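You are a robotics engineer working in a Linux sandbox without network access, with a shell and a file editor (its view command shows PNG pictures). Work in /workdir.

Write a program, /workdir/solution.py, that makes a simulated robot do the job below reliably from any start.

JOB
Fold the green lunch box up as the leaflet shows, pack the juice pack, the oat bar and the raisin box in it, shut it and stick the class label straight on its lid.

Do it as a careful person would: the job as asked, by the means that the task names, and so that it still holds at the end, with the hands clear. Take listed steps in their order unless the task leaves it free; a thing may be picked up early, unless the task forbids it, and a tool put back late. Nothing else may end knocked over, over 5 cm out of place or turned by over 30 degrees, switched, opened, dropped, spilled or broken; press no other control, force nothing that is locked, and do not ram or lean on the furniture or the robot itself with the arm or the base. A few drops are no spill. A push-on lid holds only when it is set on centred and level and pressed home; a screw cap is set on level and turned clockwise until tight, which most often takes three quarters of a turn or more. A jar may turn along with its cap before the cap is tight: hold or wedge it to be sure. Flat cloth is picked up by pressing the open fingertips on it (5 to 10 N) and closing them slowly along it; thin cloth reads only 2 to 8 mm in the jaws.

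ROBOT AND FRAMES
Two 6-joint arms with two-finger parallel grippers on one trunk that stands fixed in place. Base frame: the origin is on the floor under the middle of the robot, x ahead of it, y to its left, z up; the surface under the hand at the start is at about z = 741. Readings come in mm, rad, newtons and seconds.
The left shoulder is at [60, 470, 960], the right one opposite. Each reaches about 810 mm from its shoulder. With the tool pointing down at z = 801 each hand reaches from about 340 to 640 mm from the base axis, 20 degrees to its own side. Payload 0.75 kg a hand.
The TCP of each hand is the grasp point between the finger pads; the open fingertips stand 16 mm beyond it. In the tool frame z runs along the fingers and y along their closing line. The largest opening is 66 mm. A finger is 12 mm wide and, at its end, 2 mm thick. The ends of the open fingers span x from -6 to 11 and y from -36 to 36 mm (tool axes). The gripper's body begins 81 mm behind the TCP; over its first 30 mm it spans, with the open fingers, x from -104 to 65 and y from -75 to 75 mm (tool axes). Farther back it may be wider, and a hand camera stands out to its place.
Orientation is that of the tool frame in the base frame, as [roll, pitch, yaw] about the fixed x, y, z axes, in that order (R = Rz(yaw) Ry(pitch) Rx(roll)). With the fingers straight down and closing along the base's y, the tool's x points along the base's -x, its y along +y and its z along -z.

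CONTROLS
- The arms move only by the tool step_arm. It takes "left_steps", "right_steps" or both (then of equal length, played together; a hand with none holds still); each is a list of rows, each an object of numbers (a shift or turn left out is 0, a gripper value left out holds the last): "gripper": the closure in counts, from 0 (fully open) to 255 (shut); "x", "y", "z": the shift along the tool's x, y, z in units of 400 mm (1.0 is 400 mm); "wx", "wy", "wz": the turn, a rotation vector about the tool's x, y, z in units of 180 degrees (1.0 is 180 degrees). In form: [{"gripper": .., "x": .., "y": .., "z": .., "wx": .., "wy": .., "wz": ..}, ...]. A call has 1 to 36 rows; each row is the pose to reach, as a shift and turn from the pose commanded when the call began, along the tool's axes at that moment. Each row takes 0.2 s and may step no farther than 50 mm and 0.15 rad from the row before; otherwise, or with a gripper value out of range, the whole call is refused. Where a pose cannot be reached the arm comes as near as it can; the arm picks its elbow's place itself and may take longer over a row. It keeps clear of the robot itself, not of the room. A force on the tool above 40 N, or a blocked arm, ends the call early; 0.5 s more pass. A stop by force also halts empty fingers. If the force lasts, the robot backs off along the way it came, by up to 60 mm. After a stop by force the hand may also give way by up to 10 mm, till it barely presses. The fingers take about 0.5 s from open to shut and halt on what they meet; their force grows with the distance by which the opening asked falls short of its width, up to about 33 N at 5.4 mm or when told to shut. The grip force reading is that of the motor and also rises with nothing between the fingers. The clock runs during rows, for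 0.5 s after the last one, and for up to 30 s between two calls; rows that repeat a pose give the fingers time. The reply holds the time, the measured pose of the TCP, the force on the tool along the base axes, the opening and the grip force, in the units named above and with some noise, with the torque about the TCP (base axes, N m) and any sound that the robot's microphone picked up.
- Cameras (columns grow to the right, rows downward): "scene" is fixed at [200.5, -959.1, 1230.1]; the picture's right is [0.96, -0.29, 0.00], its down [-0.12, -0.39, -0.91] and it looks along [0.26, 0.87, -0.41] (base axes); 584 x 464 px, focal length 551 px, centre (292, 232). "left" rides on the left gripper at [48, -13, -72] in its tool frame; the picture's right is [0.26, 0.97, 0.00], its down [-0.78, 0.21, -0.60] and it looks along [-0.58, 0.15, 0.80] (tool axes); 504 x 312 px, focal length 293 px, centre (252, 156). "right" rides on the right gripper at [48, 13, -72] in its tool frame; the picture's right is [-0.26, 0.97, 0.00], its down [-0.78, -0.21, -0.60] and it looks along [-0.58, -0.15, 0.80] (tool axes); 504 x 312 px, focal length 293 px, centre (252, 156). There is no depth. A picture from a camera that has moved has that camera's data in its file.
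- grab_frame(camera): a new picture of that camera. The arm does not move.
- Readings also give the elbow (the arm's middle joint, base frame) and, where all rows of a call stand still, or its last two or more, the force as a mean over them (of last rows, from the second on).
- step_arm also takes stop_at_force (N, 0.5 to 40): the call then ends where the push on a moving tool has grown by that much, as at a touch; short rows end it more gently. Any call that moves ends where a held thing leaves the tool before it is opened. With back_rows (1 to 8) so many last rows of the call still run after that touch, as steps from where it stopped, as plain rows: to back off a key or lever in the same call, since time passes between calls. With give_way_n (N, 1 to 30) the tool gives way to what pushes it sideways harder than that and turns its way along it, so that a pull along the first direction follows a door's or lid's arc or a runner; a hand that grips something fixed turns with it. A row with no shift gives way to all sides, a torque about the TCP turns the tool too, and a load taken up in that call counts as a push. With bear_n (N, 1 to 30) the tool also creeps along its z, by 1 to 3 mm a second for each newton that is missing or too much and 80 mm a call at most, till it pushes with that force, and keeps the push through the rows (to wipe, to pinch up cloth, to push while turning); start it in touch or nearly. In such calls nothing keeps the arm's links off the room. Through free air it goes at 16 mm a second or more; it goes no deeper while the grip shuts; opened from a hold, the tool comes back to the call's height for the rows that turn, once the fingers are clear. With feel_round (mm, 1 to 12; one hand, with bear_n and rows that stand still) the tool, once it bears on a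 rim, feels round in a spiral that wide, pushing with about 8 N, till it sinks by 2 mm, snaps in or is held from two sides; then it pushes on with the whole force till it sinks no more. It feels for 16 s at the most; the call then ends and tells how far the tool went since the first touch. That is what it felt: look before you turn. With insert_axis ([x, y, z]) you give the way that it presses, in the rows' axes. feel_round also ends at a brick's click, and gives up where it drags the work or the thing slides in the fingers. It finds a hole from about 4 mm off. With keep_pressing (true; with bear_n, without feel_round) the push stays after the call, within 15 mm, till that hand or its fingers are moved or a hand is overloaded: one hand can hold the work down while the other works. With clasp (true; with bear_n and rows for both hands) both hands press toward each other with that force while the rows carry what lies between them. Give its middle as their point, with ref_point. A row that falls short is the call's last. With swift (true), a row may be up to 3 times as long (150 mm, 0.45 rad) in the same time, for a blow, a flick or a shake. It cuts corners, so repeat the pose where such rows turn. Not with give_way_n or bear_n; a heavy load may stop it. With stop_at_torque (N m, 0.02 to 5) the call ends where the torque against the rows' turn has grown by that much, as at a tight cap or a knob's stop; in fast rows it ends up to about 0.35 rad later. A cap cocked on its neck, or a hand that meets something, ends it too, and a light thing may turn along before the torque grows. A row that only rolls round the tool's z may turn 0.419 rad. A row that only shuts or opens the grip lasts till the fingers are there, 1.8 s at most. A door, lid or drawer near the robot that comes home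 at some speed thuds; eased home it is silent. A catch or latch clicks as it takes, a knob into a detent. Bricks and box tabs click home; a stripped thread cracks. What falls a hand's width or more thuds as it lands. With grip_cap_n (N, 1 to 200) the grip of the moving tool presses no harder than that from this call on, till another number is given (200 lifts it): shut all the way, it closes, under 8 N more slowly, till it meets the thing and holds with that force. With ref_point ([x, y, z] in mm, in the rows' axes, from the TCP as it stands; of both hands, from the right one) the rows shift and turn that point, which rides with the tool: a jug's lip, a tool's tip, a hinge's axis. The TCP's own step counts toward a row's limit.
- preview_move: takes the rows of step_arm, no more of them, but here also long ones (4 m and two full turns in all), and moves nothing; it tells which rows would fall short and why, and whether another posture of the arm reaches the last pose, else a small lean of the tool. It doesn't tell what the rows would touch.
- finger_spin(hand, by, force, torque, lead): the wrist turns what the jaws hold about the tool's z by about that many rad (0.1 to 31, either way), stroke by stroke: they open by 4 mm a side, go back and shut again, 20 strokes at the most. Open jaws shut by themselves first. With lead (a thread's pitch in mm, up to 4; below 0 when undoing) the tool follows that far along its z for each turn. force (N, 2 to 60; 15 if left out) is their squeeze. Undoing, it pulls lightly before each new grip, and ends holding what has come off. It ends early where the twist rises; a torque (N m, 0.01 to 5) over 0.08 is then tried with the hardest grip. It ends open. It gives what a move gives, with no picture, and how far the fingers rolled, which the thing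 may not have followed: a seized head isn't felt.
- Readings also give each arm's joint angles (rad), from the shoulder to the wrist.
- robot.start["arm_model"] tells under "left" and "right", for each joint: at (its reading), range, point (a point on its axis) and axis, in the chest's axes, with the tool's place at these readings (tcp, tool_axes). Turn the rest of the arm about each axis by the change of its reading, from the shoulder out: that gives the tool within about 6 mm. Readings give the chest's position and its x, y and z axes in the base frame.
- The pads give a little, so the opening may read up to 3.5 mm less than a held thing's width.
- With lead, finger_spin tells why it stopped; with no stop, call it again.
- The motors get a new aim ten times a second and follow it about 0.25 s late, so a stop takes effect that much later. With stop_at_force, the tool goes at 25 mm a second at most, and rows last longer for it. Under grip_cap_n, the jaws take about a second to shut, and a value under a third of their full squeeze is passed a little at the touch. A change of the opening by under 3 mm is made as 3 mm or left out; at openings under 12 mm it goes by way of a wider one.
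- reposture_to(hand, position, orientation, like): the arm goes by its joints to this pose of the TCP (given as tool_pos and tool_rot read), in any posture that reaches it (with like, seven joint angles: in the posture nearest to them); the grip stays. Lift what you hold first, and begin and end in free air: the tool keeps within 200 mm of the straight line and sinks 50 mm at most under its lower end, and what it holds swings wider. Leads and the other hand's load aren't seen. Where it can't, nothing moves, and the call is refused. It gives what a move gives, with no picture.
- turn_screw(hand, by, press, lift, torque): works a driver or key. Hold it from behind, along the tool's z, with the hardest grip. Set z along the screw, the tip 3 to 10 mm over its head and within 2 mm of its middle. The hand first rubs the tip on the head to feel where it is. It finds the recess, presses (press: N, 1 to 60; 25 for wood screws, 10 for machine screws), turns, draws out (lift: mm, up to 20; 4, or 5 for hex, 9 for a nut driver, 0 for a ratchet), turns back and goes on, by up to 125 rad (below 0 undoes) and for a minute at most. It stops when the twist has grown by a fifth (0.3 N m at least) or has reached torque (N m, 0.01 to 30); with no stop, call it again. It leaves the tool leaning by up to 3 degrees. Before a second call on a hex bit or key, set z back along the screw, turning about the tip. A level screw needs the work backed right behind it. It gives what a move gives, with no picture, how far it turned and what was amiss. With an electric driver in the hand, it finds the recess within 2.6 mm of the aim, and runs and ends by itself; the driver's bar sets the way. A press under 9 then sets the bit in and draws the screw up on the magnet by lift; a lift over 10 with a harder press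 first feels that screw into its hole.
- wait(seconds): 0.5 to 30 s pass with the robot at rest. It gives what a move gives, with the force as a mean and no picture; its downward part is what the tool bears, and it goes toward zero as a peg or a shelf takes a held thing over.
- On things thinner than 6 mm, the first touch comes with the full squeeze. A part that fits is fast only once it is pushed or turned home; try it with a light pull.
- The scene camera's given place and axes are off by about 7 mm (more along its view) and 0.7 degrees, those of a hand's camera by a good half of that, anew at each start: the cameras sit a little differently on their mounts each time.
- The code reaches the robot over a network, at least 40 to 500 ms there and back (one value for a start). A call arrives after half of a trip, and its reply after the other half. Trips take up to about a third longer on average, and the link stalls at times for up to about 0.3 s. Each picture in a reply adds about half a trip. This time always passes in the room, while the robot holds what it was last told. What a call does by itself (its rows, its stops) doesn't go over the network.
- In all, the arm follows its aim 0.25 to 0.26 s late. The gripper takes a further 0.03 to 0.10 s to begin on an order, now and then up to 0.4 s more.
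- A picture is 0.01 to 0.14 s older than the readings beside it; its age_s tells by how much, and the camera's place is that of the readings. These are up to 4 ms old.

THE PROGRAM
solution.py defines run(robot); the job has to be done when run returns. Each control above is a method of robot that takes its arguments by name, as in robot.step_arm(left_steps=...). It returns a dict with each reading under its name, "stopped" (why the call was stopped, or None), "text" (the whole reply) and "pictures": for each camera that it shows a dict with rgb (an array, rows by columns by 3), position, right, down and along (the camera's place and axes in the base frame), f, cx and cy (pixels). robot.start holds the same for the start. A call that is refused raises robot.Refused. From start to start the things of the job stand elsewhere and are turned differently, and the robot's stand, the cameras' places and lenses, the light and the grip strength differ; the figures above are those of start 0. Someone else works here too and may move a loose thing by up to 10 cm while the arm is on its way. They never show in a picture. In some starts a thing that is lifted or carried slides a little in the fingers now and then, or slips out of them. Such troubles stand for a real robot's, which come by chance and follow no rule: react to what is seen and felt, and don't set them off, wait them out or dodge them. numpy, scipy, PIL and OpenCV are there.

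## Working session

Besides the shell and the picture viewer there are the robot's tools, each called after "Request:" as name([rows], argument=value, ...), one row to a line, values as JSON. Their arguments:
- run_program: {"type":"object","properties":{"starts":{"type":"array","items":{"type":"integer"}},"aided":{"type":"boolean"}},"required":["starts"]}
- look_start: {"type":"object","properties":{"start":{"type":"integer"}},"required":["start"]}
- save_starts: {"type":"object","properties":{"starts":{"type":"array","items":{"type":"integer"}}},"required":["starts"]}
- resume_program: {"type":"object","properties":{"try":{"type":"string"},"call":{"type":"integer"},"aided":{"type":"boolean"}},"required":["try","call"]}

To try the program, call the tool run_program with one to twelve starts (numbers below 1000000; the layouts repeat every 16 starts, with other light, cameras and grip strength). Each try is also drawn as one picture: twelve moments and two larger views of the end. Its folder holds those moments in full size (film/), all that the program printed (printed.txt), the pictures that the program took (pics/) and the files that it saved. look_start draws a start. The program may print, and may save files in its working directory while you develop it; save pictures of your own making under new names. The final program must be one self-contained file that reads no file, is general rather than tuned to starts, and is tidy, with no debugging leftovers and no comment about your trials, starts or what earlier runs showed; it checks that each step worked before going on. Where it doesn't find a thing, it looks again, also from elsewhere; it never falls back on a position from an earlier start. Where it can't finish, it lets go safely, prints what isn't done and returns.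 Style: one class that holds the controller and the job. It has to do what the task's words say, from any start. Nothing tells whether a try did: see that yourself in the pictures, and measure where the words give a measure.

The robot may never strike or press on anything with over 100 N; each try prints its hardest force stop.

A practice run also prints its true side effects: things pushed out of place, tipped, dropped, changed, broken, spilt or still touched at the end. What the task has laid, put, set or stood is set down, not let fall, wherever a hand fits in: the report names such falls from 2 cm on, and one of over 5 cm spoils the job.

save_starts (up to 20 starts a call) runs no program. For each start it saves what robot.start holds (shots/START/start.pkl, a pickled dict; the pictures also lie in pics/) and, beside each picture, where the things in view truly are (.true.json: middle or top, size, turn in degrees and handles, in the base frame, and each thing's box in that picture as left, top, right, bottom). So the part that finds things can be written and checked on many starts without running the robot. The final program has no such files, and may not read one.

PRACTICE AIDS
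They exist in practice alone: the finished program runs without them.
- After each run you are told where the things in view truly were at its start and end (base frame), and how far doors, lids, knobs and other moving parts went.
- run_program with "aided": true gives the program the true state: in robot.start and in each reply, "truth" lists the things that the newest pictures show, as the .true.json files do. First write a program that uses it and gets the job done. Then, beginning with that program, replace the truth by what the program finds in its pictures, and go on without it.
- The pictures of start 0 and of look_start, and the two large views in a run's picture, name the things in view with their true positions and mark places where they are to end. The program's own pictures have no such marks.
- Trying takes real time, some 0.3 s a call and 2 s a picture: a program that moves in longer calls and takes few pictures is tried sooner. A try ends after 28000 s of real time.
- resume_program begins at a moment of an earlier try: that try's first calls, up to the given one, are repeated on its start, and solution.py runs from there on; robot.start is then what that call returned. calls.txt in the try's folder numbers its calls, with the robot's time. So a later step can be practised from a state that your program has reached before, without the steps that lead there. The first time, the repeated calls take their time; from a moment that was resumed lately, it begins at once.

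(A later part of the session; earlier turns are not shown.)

```bash
cd /workdir; grep "^DO" runs/113_start7/out.txt | tail -7 | cut -c1-90; cat >> dev/core.py <<'E'
def why(j,st,hands=None,lim=-0.3):
    panels=j.cloud(j.box_bodies(without=st.moving))
    for v in st.variants[:40]:
        poses,op=j.course(st.plan(**v))
        for hand in hands or j.hands_for(st):
            for b in(1,-1):
                qs=j.inverse(hand,poses,b); room=j.joint_room(qs)
                if room>lim:
                    other=HANDS[hand=='left']
                    O=dict({n:j.cloud([(t.body,t.pose)]) for n,t in j.things.items() if n not in st.touching},plate=j.cloud(j.room_bodies()[:1]),ped=j.cloud([(j.pedestal,shift(SHOULDER[hand]))]),arm=j.cloud(j.arm_bodies(other,PARKED,OPEN)))
                    g={n:min(j.gap(j.arm_bodies(hand,q,o),P) for q,o in zip(qs,op)) for n,P in O.items()}
                    m=np.minimum(qs-JOINT_LOW,JOINT_HIGH-qs).min(0)
                    print(*[x if isinstance(x,str) else np.round(x[:2,3] if np.ndim(x)==2 else x) for x in v.values()],hand,b,'room %.2f j%d'%(room,m.argmin()),{n:round(x) for n,x in g.items() if x<8},'clear %.0f'%min(j.clearance(hand,q,None,panels) for q in qs))
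E
python3 - <<'E'
exec(open('/workdir/dev/core.py').read())
r=Replay('113_start7'); j=r.at('end')
for n,t in j.things.items(): print(n,t.pose[:3,3],bearing(t.pose[:,0]))
why(j,j.taking('juice pack','right',19))
r=Replay('113_start2'); j=r.at('end')
for n,t in j.things.items(): print(n,t.pose[:3,3],bearing(t.pose[:,0]))
for p in (-19,-32,-45): print(p,bool(j.choose(j.taking('raisin box','left',p))),bool(j.choose(j.taking('raisin box','left',p)._replace(moving=j.panels))),bool(j.choose(j.setting_aside('raisin box','left',p,j.things['raisin box'].pose[:3,3]))))
why(j,j.taking('raisin box','left',-45,(0,0,0))._replace(variants=choices(roll=(0,),skew=(0,24,-24),end=(0,180))),lim=-.5)
E
```

```text
DO 567 t1156 lock left wall r 22 1 @399 -226 127 r417/91
DO 642 t1238 take juice pack r 0 0 0 @410 -216 127 r432/91
DO 703 t1323 set juice pack aside r [ 459 -449] @410 -215 127 r433/91
DO 718 t1347 take juice pack r 0 0 0 @410 -215 127 r433/91
DO 779 t1432 set juice pack aside r [ 459 -449] @410 -215 127 r433/91
DO 794 t1455 take juice pack r 0 0 0 @410 -215 127 r433/91
DO 855 t1540 set juice pack aside r [ 459 -449] @410 -215 127 r433/91
leaflet [715.29  52.79 736.74] -3.468891578250084
feeder [277.55 352.38 811.74] -54.999999999999986
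raisin box [ 573.7  -388.65  745.49] 144.0
oat bar [627.43 349.41 744.99] 123.00000000000001
juice pack [ 459.55 -449.07  751.73] -42.0
0 0 0 right 1 room 0.26 j1 {} clear 26
0 0 0 right -1 room 0.26 j3 {} clear 26
0 0 180 right 1 room 0.53 j1 {} clear -3
0 0 180 right -1 room 0.04 j3 {} clear -3
0 12 0 right 1 room 0.36 j1 {} clear 25
0 12 0 right -1 room 0.29 j3 {} clear 25
0 12 180 right 1 room 0.55 j1 {} clear -5
0 12 180 right -1 room 0.09 j3 {} clear -5
0 -12 0 right 1 room 0.17 j1 {} clear 27
0 -12 0 right -1 room 0.17 j3 {} clear 27
0 -12 180 right 1 room 0.51 j1 {} clear 6
0 -12 180 right -1 room -0.01 j3 {} clear 6
leaflet [489.41 713.04 742.75] 65.03613078107918
oat bar [626.19 452.13 751.25] -7.000000000000029
feeder [184.04 713.3  817.75] -53.000000000000036
raisin box [773.3  375.78 750.45] 98.5
-19 False False True
-32 False False True
-45 False True True
0 0 0 left 1 room -0.00 j1 {} clear -14
0 0 0 left -1 room -0.00 j1 {} clear -14
0 0 180 left 1 room -0.24 j1 {} clear -28
0 24 0 left 1 room -0.27 j1 {} clear -28
0 24 0 left -1 room -0.27 j1 {} clear -28
0 24 180 left 1 room -0.24 j1 {} clear -28
0 24 180 left -1 room -0.45 j4 {} clear -28
0 -24 0 left 1 room 0.03 j1 {} clear -9
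0 -24 0 left -1 room 0.03 j1 {} clear -9
0 -24 180 left 1 room -0.24 j1 {} clear -28
```

```bash
cd /workdir; tail -16 runs/113_start3/out.txt | cut -c1-100; cat > dev/so.py <<'E'
# so.py run obs... : overlay of the estimate (after) on the views of logged observations -> /tmp/m.png
exec(open('/workdir/dev/core.py').read())
import os
ims=[]
for a in sys.argv[1:]:
    if not a.isdigit(): r=Replay(a); continue
    V=r.load(int(a)); st=r.o['after']
    for v in V:
        print(a,v.n,v.camera,r.j.agreement(v,st,r.j.panels)); ims.append(overlay(r.j,v,st,float(os.environ.get('K',1))))
sheet(ims,int(os.environ.get('C',2)))
E
python3 dev/so.py 113_start3 81 113_start1 95
```

```text
obs94 770 sr FAIL 33/82 mv 0 0  | ba=91 lt=79 li=100 ro=90 rt=85 rw=89
obs95 773 srr ok 135/205 mv 0 -0  | d[5.4 0.4 2.6] -0.7 t0 ba=91 lt=79 li=100 ro=90 rt=85 ri=95 rw=8
obs96 777 sr FAIL 44/95 mv 0 0  | d[5.4 0.4 2.6] -0.7 t0 ba=91 lt=79 li=100 ro=90 rt=85 ri=95 rw=89
obs97 781 srr ok 143/216 mv 0 0  | d[5.1 0.4 2.6] -0.7 t0 ba=91 lt=79 li=100 ro=90 rt=85 ri=95 rw=89
obs98 785 sr FAIL 45/95 mv 0 0  | d[5.1 0.4 2.6] -0.7 t0 ba=91 lt=79 li=100 ro=90 rt=85 ri=95 rw=89
obs99 789 srr ok 134/202 mv 0 -0  | d[5.3 0.3 2.6] -0.7 t0 ba=91 lt=79 li=100 ro=90 rt=85 ri=95 rw=8
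obs100 793 sr FAIL 38/89 mv 0 0  | d[5.3 0.3 2.6] -0.7 t0 ba=91 lt=79 li=100 ro=90 rt=85 ri=95 rw=89
obs101 797 srr ok 131/198 mv 0 -0  | d[5.2 0.4 2.6] -0.7 t0 ba=91 lt=79 li=100 ro=90 rt=85 ri=95 rw=
obs102 801 sr FAIL 41/92 mv 0 0  | d[5.2 0.4 2.6] -0.7 t0 ba=91 lt=79 li=100 ro=90 rt=85 ri=95 rw=89
obs103 805 srr ok 134/205 mv 0 -0  | d[5.2 0.5 2.6] -0.7 t0 ba=91 lt=79 li=100 ro=90 rt=85 ri=95 rw=
Setback in sticking the label on: nothing stays in sight to drag the box
obs104 810 sr FAIL 86/155 mv 0 0  | d[5.2 0.5 2.6] -0.7 t0 ba=91 lt=79 li=100 ro=90 rt=85 ri=95 rw=8
obs105 813 srr ok 172/252 mv 0 0  | d[5.  0.3 2.6] -0.7 t0 ba=91 lt=79 li=100 ro=90 rt=85 ri=95 rw=8
Not done: sticking the label on
Not done: pressing the label down
== MARK end 815 t 1959.0 cpu 276Traceback (most recent call last):
  File "/workdir/dev/so.py", line 9, in <module>
    print(a,v.n,v.camera,r.j.agreement(v,st,r.j.panels)); ims.append(overlay(r.j,v,st,float(os.environ.get('K',1))))
            ^^^
AttributeError: 'types.SimpleNamespace' object has no attribute 'n'
```

```bash
cd /workdir; sed -i 's/print(a,v.n,/print(a,/' dev/so.py; python3 dev/so.py 113_start3 81 113_start1 95
```

```text
81 scene [93.17 35.46]
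81 right [0.85 0.55]
95 scene [46.88 24.71]
95 left [0. 0.]
```

View /tmp/m.png

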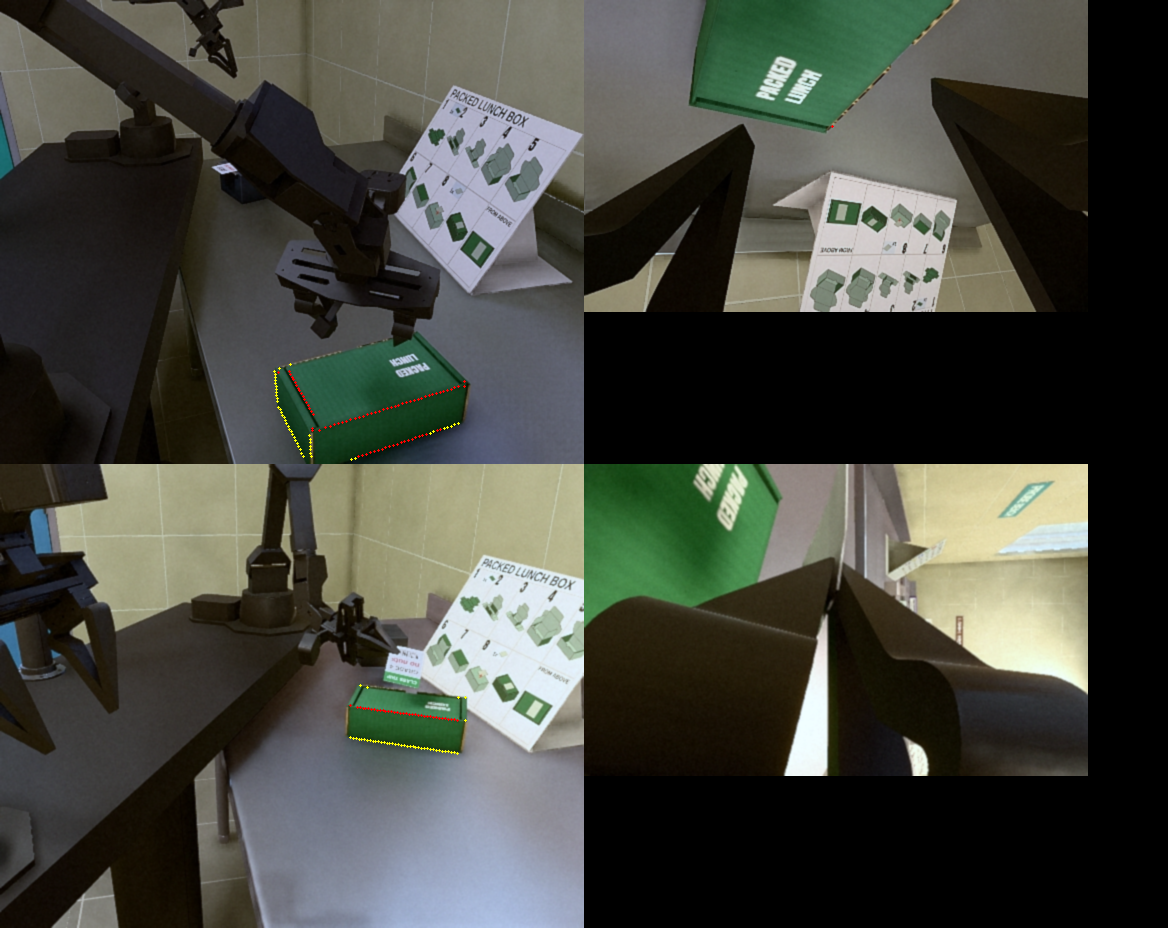

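```bash
cd /workdir; cat dev/reobs.py; cp -r dev/src dev/src_v4; python3 - <<'E'
import sys; sys.path.insert(0,'dev')
from ed import *
rep("""        for name, panel in self.panels.items():
            joined = [other for key, other in self.panels.items() if key == panel.parent or other.parent == name]
            panel.cut = np.array([all(cv2.pointPolygonTest(other.outline, tuple(point[:2]), False) < 0 for other in joined)
                                  for point in panel.rim + 2.5 * panel.outward])
""","""        for child in list(self.panels.values())[1:]:
            for panel, other in itertools.permutations((child, self.panels[child.parent])):
                joined = [cv2.pointPolygonTest(other.outline, tuple(point[:2]), False) >= 0 for point in panel.rim + 2.5 * panel.outward]
                panel.creases[joined] = child.index
""")
rep("rim=np.array(rim), outward=np.array(outward),","rim=np.array(rim), outward=np.array(outward), creases=np.zeros(len(rim), int),")
put('30','''
    def edges(self, view, state, names):
        """Points on those rims of the panels' green faces that stand out, with their pixels and normals in the picture.

        A fold stands out only in the box's outline; a cut rim does so too where its brown core shows.
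        """
        eye = self.eye(view, state)[0][:3, 3]
        poses = self.panel_poses(state)
        parts = []
        for name in names:
            panel, pose = self.panels[name], poses[name]
            inside = apply(inv(pose), eye)[2] > CARD / 2
            folded = (np.abs(state[panel.creases]) > 45) & np.where(panel.creases == panel.index, not inside, name != 'floor')
            used = (panel.creases == 0) | folded
            cut, outward = panel.creases[used] == 0, panel.outward[used] @ pose[:3, :3].T
            moved_by = np.zeros((used.sum(), STATES))
            moved_by[:, list(range(CREASES.start)) + panel.chain] = 1
            near, far = (apply(pose, panel.rim[used] + np.outer(cut & face, CARD * Z)) for face in (inside, not inside))
            parts.append((near, far, cut, outward, np.cross(outward, pose[:3, 2]), moved_by))
        points, far, cut, outward, along, moved_by = (np.concatenate(part) for part in zip(*parts))
        pixels, behind, inner, ahead = self.project(view, np.array([points, far, points - 25 * outward, points + along]), state)
        normals = unit(ahead - pixels)[:, ::-1] * (1, -1)
        depth = ((pixels - inner) * normals).sum(1)
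        normals *= np.sign(depth)[:, None]
        distinct = self.sample(self.silhouette(view, state), (pixels + np.where(cut, 3.5, 2)[:, None] * normals)[None])[0] == 0
        distinct |= ((behind - pixels) * normals).sum(1) > 1.2
        kept = np.flatnonzero(distinct & self.in_picture(view, pixels) & (np.abs(depth) > 3) & (norm(points - eye, axis=1) > 45))
        both = np.vstack([points[kept], points[kept] - outward[kept] * 75 * cut[kept, None] / np.abs(depth[kept, None])])
        covered = self.hidden(eye, both + 0.5 * unit(eye - both), self.box_bodies(state)).reshape(2, -1).any(0)
        kept = kept[~covered & ~self.screened(view, points[kept], state)]
        weights = np.minimum(1, norm(ahead - pixels, axis=1))
        return points[kept], pixels[kept], normals[kept], weights[kept], moved_by[kept]
''')
E
C=3 K=0.8 python3 dev/so.py 113_start3 81 113_start1 95 113_start0 72
```

```text
# reobs.py run[:a-b]... : redo logged observations offline; prints those whose worst crease error or result differs
from core import *
TN={'front':'front wall','back':'back wall','lid':'lid','flap':'tuck flap'}
for _s in SIDES: TN.update({f'{_s} front ear':f'{_s} front ear',f'{_s} back ear':f'{_s} back ear',f'{_s} outer':f'{_s} outer wall',f'{_s} wing':f'{_s} lid wing'})
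for a in sys.argv[1:]:
    run,_,rg=a.partition(':'); R=Replay(run); j=R.j; t0=time.time(); n=0
    ks=range(*[int(x)+i for i,x in enumerate(rg.split('-'))]) if rg else range(len(R.log['obs']))
    for k in ks:
        views=R.load(k); o=R.o; d=o['doubts']; n+=1
        if isinstance(d,(list,tuple)): d={x[0][0]:x[2] for x in d}
        j.done={s for s in SIDES if j.angle(s+' inner')>80}
        ok=j.observe(views,d,*o['a'],**o['k']); T=o['seen']
        ch=[f"{m}:{o['after'][j.panels[m].index]:.0f}>{j.angle(m):.0f}({T[t]['now'] if t in T else -99:.0f})" for m,t in {**{m:'' for m in list(j.panels)[1:]},**TN}.items() if abs(o['after'][j.panels[m].index]-j.angle(m))>5]
        if ch or ok!=o['ok']: print(run,k,o['ok'],ok,'%d/%d'%j.quality[::-1],*ch)
    print(run,n,'obs %.1fs each'%((time.time()-t0)/n))
81 scene [73.11 53.83]
81 right [37.5  29.71]
95 scene [42.63 41.36]
95 left [0. 0.]
72 scene [114.66  78.24]
72 right [21.69 14.24]
```

View /tmp/m.png

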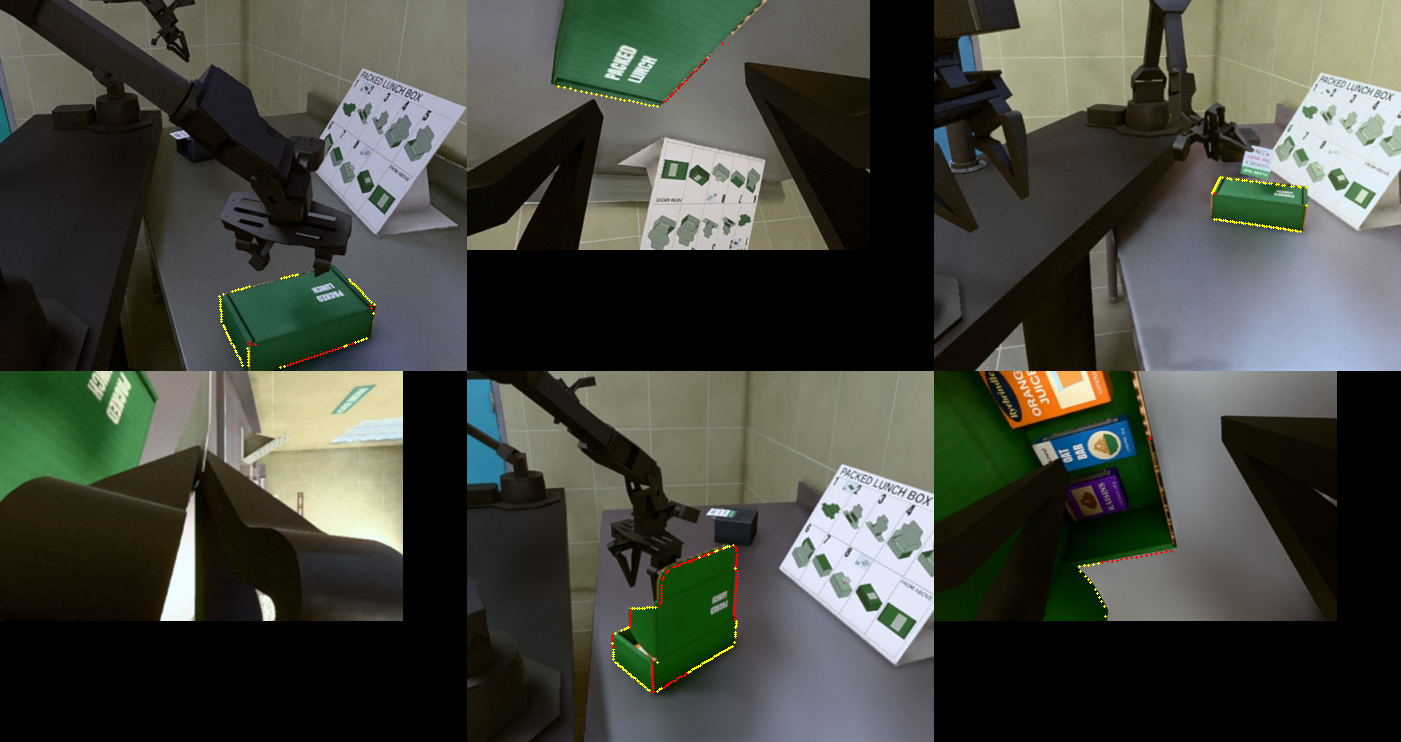

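```bash
cd /workdir/dev; timeout 570 python3 reobs.py 113_start0:16-92 113_start3:60-86 113_start6:30-100 2>&1 | tail -30
```

```text
113_start0 36 True True 257/286 left front ear:65>82(67)
113_start0 56 True True 147/166 left back ear:76>65(75)
113_start0 72 False True 127/174
Traceback (most recent call last):
  File "/workdir/dev/reobs.py", line 9, in <module>
    views=R.load(k); o=R.o; d=o['doubts']; n+=1
  File "/workdir/dev/core.py", line 33, in load
    o=s.o=s.log['obs'][k]; j=s.j; j.state=o['state'].copy(); j.covariance=o['cov'].copy(); j.casts={c:list(x)*5 for c,x in o['casts'].items()}
          ~~~~~~~~~~~~^^^
IndexError: list index out of range
```

```bash
cd /workdir/dev; sed -i "s/    for k in ks:/    for k in [k for k in ks if k<len(R.log['obs'])]:/" reobs.py; timeout 570 python3 reobs.py 113_start3:20-86 113_start6:30-100 2>&1 | tail -30; cd ..; grep -E "^obs(36|56) " -B2 runs/113_start0/out.txt | cut -c1-120;  C=3 K=0.8 python3 dev/so.py 113_start0 36 56
```

```text
113_start3 79 False True 115/140
113_start3 81 False True 87/97
113_start3 83 False True 108/122
113_start3 85 False True 99/111
113_start3 67 obs 0.7s each
113_start6 67 True True 163/213 left outer:74>65(-99)
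113_start6 71 obs 1.0s each
obs35 191 sr ok 252/271 mv 1 0 lw:-12 | d[-5.3 -0.6 -0.3] -0.0 t0 
DO 188 t441 fold left back ear r 110 43 -1 @461 -276 -5 r446/-31
obs36 199 sr ok 256/272 mv 9 4 lfe:65 | d[-5.7  0.3 -0.1] 0.3 t0 lfe=67 lo=0 lt=1
--
obs55 320 sr ok 147/156 mv 1 -0  | d[3.3 4.1 0.1] 0.7 t0 lt=0 li=0
DO 317 t764 right back wall r 32 left 1 @356 -174 135 r418/90
obs56 328 sr ok 156/173 mv 8 5 ba:80 lbe:76 ro:47 | d[3.9 3.4 0.1] 0.8 t0 lo=42 lt=0 li=0
36 scene [168.17 155.63]
36 right [116.16 109.92]
56 scene [117.67 103.82]
56 right [55.99 53.69]
```

```bash
cd /workdir; python3 - <<'E'
exec(open('/workdir/dev/core.py').read())
r=Replay('113_start0'); j=r.j; ims=[]
for k,n in ((36,'left front ear'),(56,'left back ear')):
    V=r.load(k); o=r.o; i=j.panels[n].index; print(o['doubts'],j.state[i],j.covariance[i,i]**.5)
    j.observe(V,o['doubts']); print(j.state[i],j.covariance[i,i]**.5)
    for v in V:
        im=overlay(j,v,None,2 if v.camera=='scene' else 1)
        if v.camera=='scene': c=np.int32(2*j.project(v,j.state[:3]+40*Z)); im=im[max(c[1]-200,0):c[1]+112,max(c[0]-250,0):c[0]+250]
        ims.append(im)
sheet(ims,2)
E
```

```text
{'left back ear': 103.4} 82.26548131841335 3.1473169128000875
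82.12403673314257 3.093603166294198
{'back': 97} 65.3690658284975 3.186461326520901
65.36164050355389 3.18005199269564
```

```bash
cd /workdir; python3 - <<'E'
exec(open('/workdir/dev/core.py').read())
import os
for i in range(48):
    if not os.path.exists(f'/workdir/shots/{i}/things.pkl'): continue
    j=fake(pickle.load(open(f'/workdir/shots/{i}/start.pkl','rb'))); T=truth(i)
    TH=pickle.load(open(f'/workdir/shots/{i}/things.pkl','rb'))
    P=lambda t: shift(vec(*t['centre']))@turn(Z,t['yaw'])
    try: TH.update({n:(corners(*np.outer(FOOD[n],(-.5,.5))),P(T[n])) for n in FOOD},feeder=(np.vstack([FEEDER,LABEL]),P(T['class label'])))
    except KeyError: continue
    j.things={n:SimpleNamespace(body=solid(c,14),pose=p) for n,(c,p) in TH.items()}
    b=T['green lunch box']; j.state[:3]=vec(*b['centre'])-1.5*Z; j.state[YAW]=b['yaw']; o=[]
    for n in FOOD:
        ok=[p for p in (19,-19,-5,-32,-45,32,45) if any(j.choose(j.taking(n,h,p,(0,0,0))._replace(variants=choices(roll=(0,),skew=(0,12,-12,24,-24),end=(0,180)))) for h in HANDS)]
        d=min((j.things[n].pose[:3,3]-s for s in SHOULDER.values()),key=norm)
        if 19 not in ok: o.append('%s r%.0f a%.0f %s'%(n[:3],norm(d[:2]),wrap(T[n]['yaw']+90-bearing(d),180),ok))
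    if o: print(i,*o)
E
```

```text
Traceback (most recent call last):
  File "<stdin>", line 13, in <module>
  File "<stdin>", line 13, in <genexpr>
  File "/tmp/core_all.py", line 942, in choose
    if self.overlap(self.footing()[None], stroke.support)[0] < -10 or self.gap(self.room_bodies(), apply(self.footing(), stroke.swept)) < 4:
       ~~~~~~~~~~~~^^^^^^^^^^^^^^^^^^^^^^^^^^^^^^^^^^^^^^
  File "/tmp/core_all.py", line 978, in overlap
    return -(self.table[:, :2] @ moved + self.table[:, 2:]).max((1, 2))
             ~~~~~~~~~~^^^^^^^
TypeError: 'NoneType' object is not subscriptable
```

```bash
cd /workdir; cat > /tmp/reach.py <<'E'
exec(open('/workdir/dev/core.py').read())
import os
for i in range(48):
    if not os.path.exists(f'/workdir/shots/{i}/things.pkl'): continue
    j=fake(pickle.load(open(f'/workdir/shots/{i}/start.pkl','rb'))); T=truth(i); j.table=vec(0,0,-99)[None]
    TH=pickle.load(open(f'/workdir/shots/{i}/things.pkl','rb'))
    P=lambda t: shift(vec(*t['centre']))@turn(Z,t['yaw'])
    try: TH.update({n:(corners(*np.outer(FOOD[n],(-.5,.5))),P(T[n])) for n in FOOD},feeder=(np.vstack([FEEDER,LABEL]),P(T['class label'])))
    except KeyError: continue
    j.things={n:SimpleNamespace(body=solid(c,14),pose=p) for n,(c,p) in TH.items()}
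    b=T['green lunch box']; j.state[:3]=vec(*b['centre'])-1.5*Z; j.state[YAW]=b['yaw']; o=[]
    for n in FOOD:
        ok=[p for p in (19,-19,-5,-32,-45,32,45) if any(j.choose(j.taking(n,h,p,(0,0,0))._replace(variants=choices(roll=(0,),skew=(0,12,-12,24,-24),end=(0,180)))) for h in HANDS)]
        d=min((j.things[n].pose[:3,3]-s for s in SHOULDER.values()),key=norm)
        if 19 not in ok: o.append('%s r%.0f a%.0f %s'%(n[:3],norm(d[:2]),wrap(T[n]['yaw']+90-bearing(d),180),ok))
    if o: print(i,*o)
j.things={}; j.state[:2]=2000; n='juice pack'
for r in range(560,761,25):
    s=''
    for a in range(0,91,15):
        j.things[n]=SimpleNamespace(body=block(FOOD[n]),pose=shift(vec(60+r,470,755))@turn(Z,a-90))
        s+='%3d'%sum(bool(j.choose(j.taking(n,'left',p,(0,0,0))._replace(variants=choices(roll=(0,),skew=(0,12,-12,24,-24),end=(0,180))))) for p in (19,-19,-5,-32,-45))
    print(r,s)
E
python3 /tmp/reach.py
```

```text
2 rai r684 a19 [-32, -45, 32, 45]
18 oat r693 a9 [-32, -45, 32, 45]
27 oat r647 a87 []
40 oat r699 a58 []
560   5  5  5  5  5  5  5
585   5  5  5  5  5  5  5
610   5  5  5  5  5  4  4
635   4  4  4  4  4  4  0
660   4  4  4  3  2  1  0
685   2  2  2  2  1  0  0
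710   1  1  1  1  0  0  0
735   0  0  0  0  0  0  0
760   0  0  0  0  0  0  0
```

```bash
cd /workdir; python3 - <<'E'
import sys; sys.path.insert(0,'dev')
from ed import *
put('70','''
    def taking(self, name, hand, pitch, skews=(0, 12, -12)):
        """A piece of food that is taken askew lines up with the jaws."""
        width, hold, taken_from = FOOD[name][0], self.hold_on(name, pitch), self.things[name].pose[:3, 3]

        def plan(skew, end):
            held = self.things[name].pose @ turn(Z, end + skew) @ hold
            return dict(enter=[self.at_tip(held @ shift(way), min(width + 26 + abs(skew), OPEN)) for way in ((25, 0, -90), -35 * Z, ORIGIN)],
                        grip=[self.at_tip(held, 0)], leave=[self.at_tip(shift(height * Z) @ held, 0) for height in (9, 45)])

        def act(legs, **_):
            self.move(legs['enter'], stride=15)
            self.move(legs['grip'], stride=OPEN, dwell=12, grip_cap_n=GENTLE_GRIP)
            self.move(legs['leave'][:1], stride=3, dwell=3)
            if not self.holds(name):
                raise Setback(f'the fingers missed the {name}')
            self.load = Load(name, self.things.pop(name).body, shift(TIP) @ inv(hold), lambda: self.setting_aside(name, hand, pitch, taken_from))
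            self.move(legs['leave'][1:], stride=12)

        skews = [skew for skew in skews if width + 12 * abs(sin(skew)) < 60 * cos(skew)]
        return Stroke(f'take the {name}', plan, act, choices(skew=skews, end=(0, 180)), touching=[name], hands=[hand], subject=name)

    def set_aside(self, name, may_shift=True):
        self.seek(name)
        origin = self.things[name].pose[:3, 3]
        ways = itertools.product(((0, 12, -12), (24, -24, 34, -34, 44, -44)), HANDS, (-19, -5, 19, -32, -45))
        if not self.carry([(self.taking(name, *way, skews), partial(self.setting_aside, name, *way, origin)) for skews, *way in ways], may_shift):
            raise Setback(f'the {name} is out of reach')

    def pack(self, name):
        self.seek(name)
        ways = itertools.product(HANDS, (19, 15, 24))
        if not self.count_in(name) and not self.carry([(self.taking(name, *way), partial(self.laying, name, *way)) for way in ways]):
            self.set_aside(name)

    def carry(self, pairs, may_shift=True):
        """Of pairs of a stroke that takes a thing and a maker of one that puts it down, makes one. False if the thing is out of reach."""
        strokes = [putting()._replace(after=take) for take, putting in pairs if self.choose(take._replace(moving=self.panels))]
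        if strokes:
            self.perform(*strokes, may_shift=may_shift)
        return bool(strokes)

    def perform(self, *strokes, may_shift=True):
        """Makes one of the strokes, once the hand has seen from close by, or from elsewhere, that its subject is still there."""
        confirmed = False
        for _ in range(5):
            stroke, hand, q, variant = self.get_ready(strokes, may_shift)
            if stroke.after:
                self.perform(stroke.after, may_shift=False)
                return self.perform(stroke._replace(after=None), may_shift=False)
            planned, opening = stroke.plan(**variant)['enter'][0]
            self.travel(hand, q, opening)
            ready = self.sees(stroke.subject) or confirmed
            if not ready:
                self.review() if stroke.subject == 'box' else self.seek(stroke.subject)
            legs = stroke.plan(**variant)
            confirmed = norm(legs['enter'][0][0][:3, 3] - planned[:3, 3]) < 15
            if ready and confirmed:
                self.tries[stroke.name] += 1
                return stroke.act(legs, **variant)
        raise Setback(f'nothing stays in sight to {strokes[0].name}')

    def sees(self, subject):
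        """Looks from where the hand is whether the box or another thing is still there."""
        if subject == 'box':
            self.loosen(1.0, 0.5)
            return self.observe([self.snap('scene'), self.snap(self.hand)], scales=(2.5, 1, 1))
        return subject is None or self.find(self.snap(self.hand), subject, self.under(self.things[subject].pose), 50)

    def room_map(self, bodies):
        """Gives a function that tells for many moves of some points roughly how far they keep from the bodies."""
        corner, free = vec(-400, -800, self.state[TABLE] - 4), np.ones((180, 250, 40), bool)

        def cells(moves, points):
            moved = np.float32(moves[:, :3] / 8) @ np.float32(np.insert(points, 3, 1, axis=1).T)
            return tuple(np.clip(np.int32(moved[:, i] - corner[i] / 8), 0, size - 1) for i, size in enumerate(free.shape))

        free[cells(np.eye(4)[None], self.cloud(bodies))] = False
        distance = 8 * distance_transform_edt(free)
        return lambda moves, points: distance[cells(moves, points)].min(1)

    def room_for(self, stroke, moves, distance):
        """The joint room that a stroke has after each move of the box; none where the box bars the way to what must be fetched for it."""
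        room = np.max([room for room, _ in self.scope(stroke, moves, distance)], 0) if stroke.subject == 'box' else np.ones(len(moves))
        fetching = stroke.after and stroke.after.subject != 'box' and self.choose(stroke.after._replace(moving=self.panels))
        if fetching:
            _, hand, q, variant = fetching
            qs = self.inverse(hand, self.course(stroke.after.plan(**variant))[0], np.sign(q[4]))
            way = self.room_map([body for q in qs for body in self.arm_bodies(hand, q)])
            room *= way(moves, thinned(self.cloud(self.box_bodies()), 18)) > 15
        return room.clip(0, 0.25)
''')
drop('recheck')
rep("""        state, distance = self.state, self.room_map()
""","""        state, distance = self.state, self.room_map(self.room_bodies() + [(self.pedestal, shift(place)) for place in SHOULDER.values()])
""")
rep("rooms = np.array([np.max([room for room, _ in self.scope(stroke, moves, distance)], 0) for stroke in strokes]).clip(0, 0.25)","rooms = np.array([self.room_for(stroke, moves, distance) for stroke in strokes])")
rep("""            self.recheck(name)
""","""            if not self.sees(name):
                self.seek(name)
""")
rep("                self.set_aside(name)\n            self.done","                self.set_aside(name, may_shift=False)\n            self.done")
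rep("(self.peeling(*way), self.sticking(*way))","(self.peeling(*way), partial(self.sticking, *way))")
s=open('dev/mock.py').read()
s=s.replace("J.glimpse=lambda s,v,n,*a:(1,s.had[n].pose if n in s.had else TH[n][1])","J.glimpse=lambda s,v,n,*a:(1,s.footing() if n=='label' else s.had[n].pose if n in s.had else TH[n][1])")
open('dev/mock.py','w').write(s)
E
grep -n "recheck" -r dev/src dev/harness.py; grep -v "^  =\|feel table" /tmp/mo_26.txt | cut -c1-100 | head -22;  grep -E "force on the tool" -B2 runs/113_start[26]/out.txt | grep -v obs | cut -c9-120
```

```text
START 26 cpu 156 pics 57
DO 52 t82 drag box l 0 90 @265 114 -68 r411/-8
DO 61 t88 lift right front ear l 52 -12 1 @325 194 -68 r383/-22
DO 79 t103 fold front r 65 60 1 @325 194 -68 r715/-136
DO 120 t142 take juice pack r 0 0 180 @325 194 -68 r715/-136
DO 125 t151 set juice pack aside r [ 459 -449] @325 194 -68 r715/-136
DO 132 t165 take raisin box r 14 0 0 @325 194 -68 r715/-136
DO 137 t173 set raisin box aside r [ 573 -388] @325 194 -68 r715/-136
DO 144 t193 take oat bar l 14 0 0 @325 194 -68 r383/-22
DO 150 t205 set oat bar aside l [617 411] @325 194 -68 r383/-22
Setback in folding the box: there is no room to fold the front
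Setback in folding the box: there is no room to fold the front
Setback in folding the box: there is no room to fold the front
Setback in folding the box: there is no room to fold the front
Not done: folding the box
Not done: packing the juice pack
Not done: packing the raisin box
Not done: packing the oat bar
Not done: shutting the lid
Not done: sticking the label on
Not done: pressing the label down
== MARK end 175 t 221.8 cpu 94
_start2/out.txt-DO 92 t194 fold front l 147 38 35 0 1 @319 430 -8 r262/1
_start2/out.txt:  ! 99 stopped in row 18 (left hand): the force on the tool passed its limit at 40 N (the readin

_start6/out.txt-DO 203 t453 fold front r 140 38 -35 0 1 @407 -195 -13 r443/-52
_start6/out.txt:  ! 210 stopped in row 2 (right hand): the force on the tool passed its limit at 41 N (the readi

_start6/out.txt-DO 232 t526 fold front r 140 38 -35 0 1 @384 -171 6 r441/-37
_start6/out.txt:  ! 239 stopped in row 2 (right hand): the force on the tool passed its limit at 45 N (the readi

_start6/out.txt-DO 423 t964 fold right outer r 53 -10 1 @363 -279 87 r358/55
_start6/out.txt:  ! 427 stopped in row 9 (right hand): the force on the tool passed its limit at 40 N (the readi
```

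```bash
cd /workdir; python3 - <<'E'
import sys; sys.path.insert(0,'dev')
from ed import *
rep("""            self.move(legs['lead'][-1:] * 2, push=push)
""","""            self.press(legs['lead'][-1], push)
""")
rep("""    def wait(self, seconds):""","""    def press(self, waypoint, push):
        \"\"\"Presses down at a waypoint by degrees, up to a push (N) or till the arm nears its force limit.\"\"\"
        while self.push < push and norm(self.reply[self.hand + '_contact_force']) < 31:
            self.move([waypoint], push=min(self.push + 5, push))

    def wait(self, seconds):""")
rep("""                    cost = 0.2 * rank / len(stroke.variants) - min(room, 0.25) + 0.01 * norm(qs[0] - self.posture(hand))
""","""                    cost = 0.2 * rank / len(stroke.variants) - min(room, 0.25) + 0.01 * norm(qs[0] - self.posture(hand))
                    cost += 0.08 * self.ways_tried[stroke.name, hand, str(variant)]
""")
rep("""                self.tries[stroke.name] += 1
""","""                self.tries[stroke.name] += 1
                self.ways_tried[stroke.name, hand, str(variant)] += 1
""")
rep("self.tries, self.setbacks = Counter(), 0","self.tries, self.ways_tried, self.setbacks = Counter(), Counter(), 0")
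E
cat >> dev/core.py <<'E'
def mockat(i,mark='end'):
    j=fake(pickle.load(open(f'/workdir/shots/{i}/start.pkl','rb'))); j.__dict__.update(pickle.loads(pickle.load(open(f'/tmp/mock{i}/log.pkl','rb'))['ck'][mark]))
    for h in HANDS: j.reply=dict(j.reply,**{h+'_joint angles':np.insert(j.aim[h]*JOINT_SIGN[h],2,0)})
    return j
def plan_view(j,extra=None,k=.35):
    im=np.full((int(1200*k),int(1900*k),3),255,np.uint8); f=lambda P:np.int32(np.c_[(950-P[:,1])*k,(1100-P[:,0])*k])
    cv2.polylines(im,[cv2.convexHull(f(np.array(j.on_table)))],True,(200,150,0))
    for b,p in j.room_bodies()+[(j.pedestal,shift(s)) for s in SHOULDER.values()]: cv2.polylines(im,[cv2.convexHull(f(apply(p,b.corners)))],True,(0,0,200))
    for b,p in j.box_bodies(): cv2.polylines(im,[cv2.convexHull(f(apply(p,b.corners)))],True,(0,140,0))
    if extra is not None:
        for u in f(extra): cv2.circle(im,tuple(map(int,u)),1,(0,0,0),-1)
    return im
E
python3 - <<'E'
exec(open('/workdir/dev/core.py').read())
j=mockat(26); print(j.angle('front'),j.workers)
print('slide'); why(j,j.sliding(j.state[PLACE][None]),lim=-.05)
print('drag'); why(j,j.dragging(j.state[PLACE][None]),lim=0.2)
print('raise'); why(j,j.raising_front(),lim=-.05)
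sheet([plan_view(j)],1)
E
```

```text
34.6 ['left', 'right']
slide
[39 90] 28 0 1 left 1 room 0.48 j1 {'plate': -22} clear 17
[39 90] 28 25 1 left 1 room 0.30 j1 {'plate': -20} clear 7
[39 90] -28 0 1 left 1 room 0.43 j1 {'plate': -22} clear 17
[62 90] 28 0 1 left 1 room 0.54 j1 {'plate': -16} clear 30
[39 90] 28 25 -1 right 1 room -0.04 j1 {'plate': -24} clear 7
[39 90] -28 25 1 left 1 room 0.41 j1 {'plate': -28} clear 7
[62 90] 28 25 1 left 1 room 0.42 j1 {'plate': -16} clear 30
[62 90] 28 25 1 right 1 room -0.01 j1 {'plate': -16} clear 26
[62 90] -28 0 1 left 1 room 0.43 j1 {'plate': -15} clear 30
[55 60] 28 0 1 left 1 room 0.60 j1 {'plate': -14} clear 27
[55 60] 28 0 1 left -1 room 0.39 j5 {'plate': -14} clear 27
[55 60] 28 0 1 right 1 room -0.02 j5 {'plate': -14} clear 30
[55 60] 28 0 1 right -1 room 0.11 j1 {'plate': -14} clear 30
[62 90] 28 25 -1 right 1 room -0.04 j1 {'plate': -16} clear 26
[62 90] -28 25 1 left 1 room 0.54 j1 {'plate': -16} clear 29
[55 60] 28 0 -1 left 1 room 0.40 j5 {'plate': -14} clear 30
[55 60] 28 0 -1 left -1 room 0.44 j3 {'plate': -14} clear 30
[55 60] 28 0 -1 right 1 room 0.08 j1 {'plate': -14} clear 30
[55 60] 28 0 -1 right -1 room -0.01 j5 {'plate': -14} clear 30
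[55 60] 28 25 1 left 1 room 0.39 j1 {'plate': -14} clear 30
[55 60] 28 25 1 left -1 room 0.17 j4 {'plate': -14} clear 30
[55 60] 28 25 1 right -1 room 0.03 j3 {'plate': -14} clear 30
[55 60] -28 0 1 left 1 room 0.58 j1 {'plate': -16} clear 26
[55 60] -28 0 1 left -1 room 0.46 j3 {'plate': -16} clear 26
[55 60] 28 25 -1 left 1 room 0.19 j5 {'plate': -14} clear 30
[55 60] 28 25 -1 left -1 room 0.18 j4 {'plate': -14} clear 30
[55 60] 28 25 -1 right 1 room 0.04 j1 {'plate': -14} clear 30
[55 60] 28 -25 1 left 1 room 0.31 j2 {'plate': -15} clear 26
[55 60] 28 -25 1 left -1 room 0.31 j2 {'plate': -15} clear 26
[55 60] -28 0 -1 left 1 room 0.48 j5 {'plate': -16} clear 27
[55 60] -28 0 -1 left -1 room 0.46 j3 {'plate': -16} clear 27
[55 60] -28 25 1 left 1 room 0.51 j1 {'plate': -16} clear 29
[55 60] -28 25 1 left -1 room 0.24 j3 {'plate': -16} clear 29
[55 60] -28 25 1 right 1 room -0.01 j5 {'plate': -16} clear 28
[55 60] -28 25 1 right -1 room 0.10 j3 {'plate': -16} clear 28
[55 60] 28 -25 -1 left 1 room 0.31 j2 {'plate': -17} clear 26
[55 60] 28 -25 -1 left -1 room 0.31 j2 {'plate': -17} clear 26
[55 60] -28 25 -1 left 1 room 0.26 j5 {'plate': -16} clear 30
[55 60] -28 25 -1 left -1 room 0.24 j3 {'plate': -16} clear 30
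[55 60] -28 25 -1 right 1 room 0.14 j1 {'plate': -16} clear 30
[55 60] -28 25 -1 right -1 room 0.00 j5 {'plate': -16} clear 30
[55 60] -28 -25 1 left 1 room 0.33 j2 {'plate': -17} clear 26
[55 60] -28 -25 1 left -1 room 0.33 j2 {'plate': -17} clear 26
[55 60] -28 -25 -1 left 1 room 0.34 j2 {'plate': -17} clear 25
[55 60] -28 -25 -1 left -1 room 0.34 j2 {'plate': -17} clear 25
[39 90] 45 -1 45 right -1 room 0.07 j1 {'plate': -11} clear -6
[39 90] -45 1 -45 left -1 room 0.17 j2 {'plate': -29} clear -6
[62 90] 45 1 45 right 1 room 0.09 j1 {'plate': 0} clear 23
[62 90] 45 1 45 right -1 room 0.03 j5 {'plate': 0} clear 23
drag
0 90 left 1 room 0.48 j1 {} clear 25
0 -90 left 1 room 0.48 j1 {} clear 25
28 90 left 1 room 0.46 j1 {} clear 25
28 90 left -1 room 0.46 j3 {} clear 25
28 135 left 1 room 0.47 j1 {} clear 30
28 135 left -1 room 0.25 j3 {} clear 30
28 270 left 1 room 0.44 j1 {} clear 30
28 270 left -1 room 0.22 j3 {} clear 30
28 315 left 1 room 0.53 j1 {} clear 25
28 315 left -1 room 0.47 j3 {} clear 25
raise
147 38 35 0 1 left 1 room 0.24 j1 {'plate': -22} clear 7
147 38 35 25 1 left 1 room 0.02 j1 {'plate': -22} clear -2
147 38 -35 0 1 left 1 room 0.36 j1 {'plate': -23} clear 7
147 62 35 0 1 left 1 room 0.24 j1 {'plate': -13} clear 7
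140 38 35 0 1 left 1 room 0.33 j1 {'plate': -22} clear 18
147 38 -35 25 1 left 1 room 0.21 j1 {'plate': -29} clear -2
147 62 35 25 1 left 1 room 0.02 j1 {'plate': -15} clear -2
147 62 -35 0 1 left 1 room 0.36 j1 {'plate': -15} clear 7
140 38 35 25 1 left 1 room 0.11 j1 {'plate': -22} clear 9
140 38 -35 0 1 left 1 room 0.44 j1 {'plate': -23} clear 19
140 62 35 0 1 left 1 room 0.33 j1 {'plate': -13} clear 18
147 62 -35 25 1 left 1 room 0.21 j1 {'plate': -15} clear -2
140 38 -35 25 1 left 1 room 0.29 j1 {'plate': -29} clear 9
140 62 35 25 1 left 1 room 0.11 j1 {'plate': -15} clear 10
140 62 -35 0 1 left 1 room 0.44 j1 {'plate': -15} clear 20
```

View /tmp/m.png

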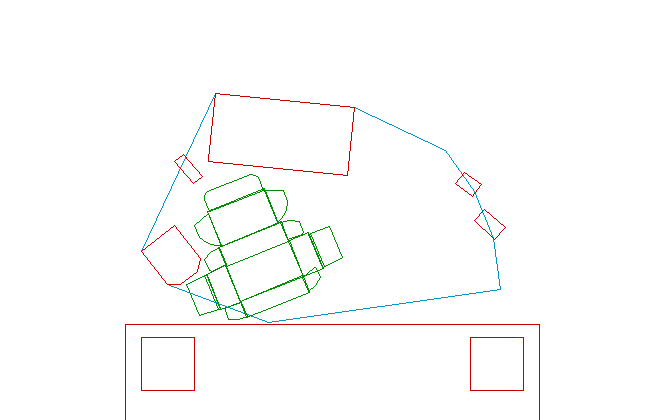

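```bash
cd /workdir; python3 - <<'E'
import sys; sys.path.insert(0,'dev')
from ed import *
rep("def make_way(self, strokes):","def make_way(self, strokes, margin):")
rep("free = leeway >= min(leeway[here][0], 15)","free = leeway >= min(leeway[here][0], margin)")
rep("            if not self.make_way(strokes):\n","            if not any(self.make_way(strokes, margin) for margin in ((15, 7) if 'room' in self.done else (15,))):\n")
E
python3 dev/build.py <<'E'
def test(j):
    j.watch=('lock','shut'); j.run()
E
timeout 560 dev/mall.sh 26;  grep -v "^  =\|feel table" /tmp/mo_26.txt | cut -c1-100 | sed -n 10,22p
```

```text
26:13/1/3 
DO 153 t209 set oat bar aside l [617 411] @325 194 -68 r383/-22
Setback in folding the box: there is no room to fold the front
Setback in folding the box: there is no room to fold the front
Setback in folding the box: there is no room to fold the front
Setback in folding the box: there is no room to fold the front
Not done: folding the box
Not done: packing the juice pack
Not done: packing the raisin box
Not done: packing the oat bar
Not done: shutting the lid
Not done: sticking the label on
Not done: pressing the label down
== MARK end 178 t 225.8 cpu 159
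```

```bash
cd /workdir; cat > /tmp/mw.py <<'E'
def chart(self,strokes,margin=7,turn=0):
    state, distance = self.state, self.room_map(self.room_bodies() + [(self.pedestal, shift(place)) for place in SHOULDER.values()])
    span, turns = (14, 36)
    cells = corners(range(2 * span + 1), range(2 * span + 1), range(turns))
    places = state[PLACE] + (cells - (span, span, 0)) * (20, 20, 10)
    moves = standing(places, state[TABLE]) @ inv(self.footing())
    leeway = np.minimum(distance(moves, thinned(self.cloud(self.box_bodies()), 18)), self.overlap(moves @ self.footing(), self.panels['floor'].body.corners) + 30)
    here = (cells == (span, span, 0)).all(1)
    free = leeway >= min(leeway[here][0], margin)
    cells, places, moves, here, cramp = cells[free], places[free], moves[free], here[free], np.maximum(40 - leeway[free], 0)
    graph, layers = self.slide_graph(cells, moves, cramp, distance)
    count, (cost, previous) = len(cells), csgraph.dijkstra(graph, True, here.argmax(), True)
    rooms = np.array([self.room_for(stroke, moves, distance) for stroke in strokes]).max(0)
    G=np.full((29,29),' '); A=np.full((29,29),' ')
    for c,k,r in zip(np.int32(cells),cost,rooms):
        ch='.+o#'[int(np.isfinite(k))+2*(r>.05)]
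        if c[2]==turn: G[28-c[0],28-c[1]]=ch
        if ' .+o#'.index(ch)>' .+o#'.index(A[28-c[0],28-c[1]]): A[28-c[0],28-c[1]]=ch
    print('\n'.join(''.join(a)+'|'+''.join(b) for a,b in zip(G,A) if (b!=' ').any()))
E
python3 - <<'E'
exec(open('/workdir/dev/core.py').read()); exec(open('/tmp/mw.py').read())
j=mockat(26); chart(j,j.tray_strokes())
E
```

```text
                             |               .             
                             |            .................
                             |            .................
                             |             .......oo..ooo..
                             |             ......oooooooooo
                             |             .o.ooooooooooooo
                             |         o.  oooooooooooooooo
                             |         ..oooooooooooooooooo
                             |           oooooooooooooooooo
              +++++++ +      |          ooooooooooooooooooo
             ++++++++++++++++|         ..oooooooooooooooooo
             ++++++++++++++++|        .oooooooooooooo++oooo
              +++++++++++++++|         ooooooooooooo+++++oo
               ++++++++++++++|           .ooooooooo+++++++o
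               +++++++++++++ |            ..ooooo+++++++++.
                 ++++        |             ....++++......  
                             |                 ...         
```

```bash
cd /workdir; python3 - <<'E'
import sys; sys.path.insert(0,'dev')
from ed import *
rep("def make_way(self, strokes, margin):","def make_way(self, strokes, reach, margin):")
rep("span, turns = (40, 1) if 'lid' in self.done else (14, 36)","span, turns = (40, 1) if 'lid' in self.done else (reach // 20, 36)")
rep("            if not any(self.make_way(strokes, margin) for margin in ((15, 7) if 'room' in self.done else (15,))):\n","            if not (self.make_way(strokes, 280, 15) or 'room' in self.done and self.make_way(strokes, 480, 10)):\n")
rep('"""Slides the box toward the nearest place where one of the strokes can be made, as far as one grip goes."""','"""Slides the box toward the nearest place within reach where one of the strokes can be made, as far as one grip goes."""')
E
python3 dev/build.py <<'E'
def test(j):
    j.watch=('lock','shut'); j.run()
E
(dev/mall.sh 26 27 40 23 18 34 21 22 42 44 45 30 46 31 > /tmp/mall.txt 2>&1 &)
```

```text
(no output)
```

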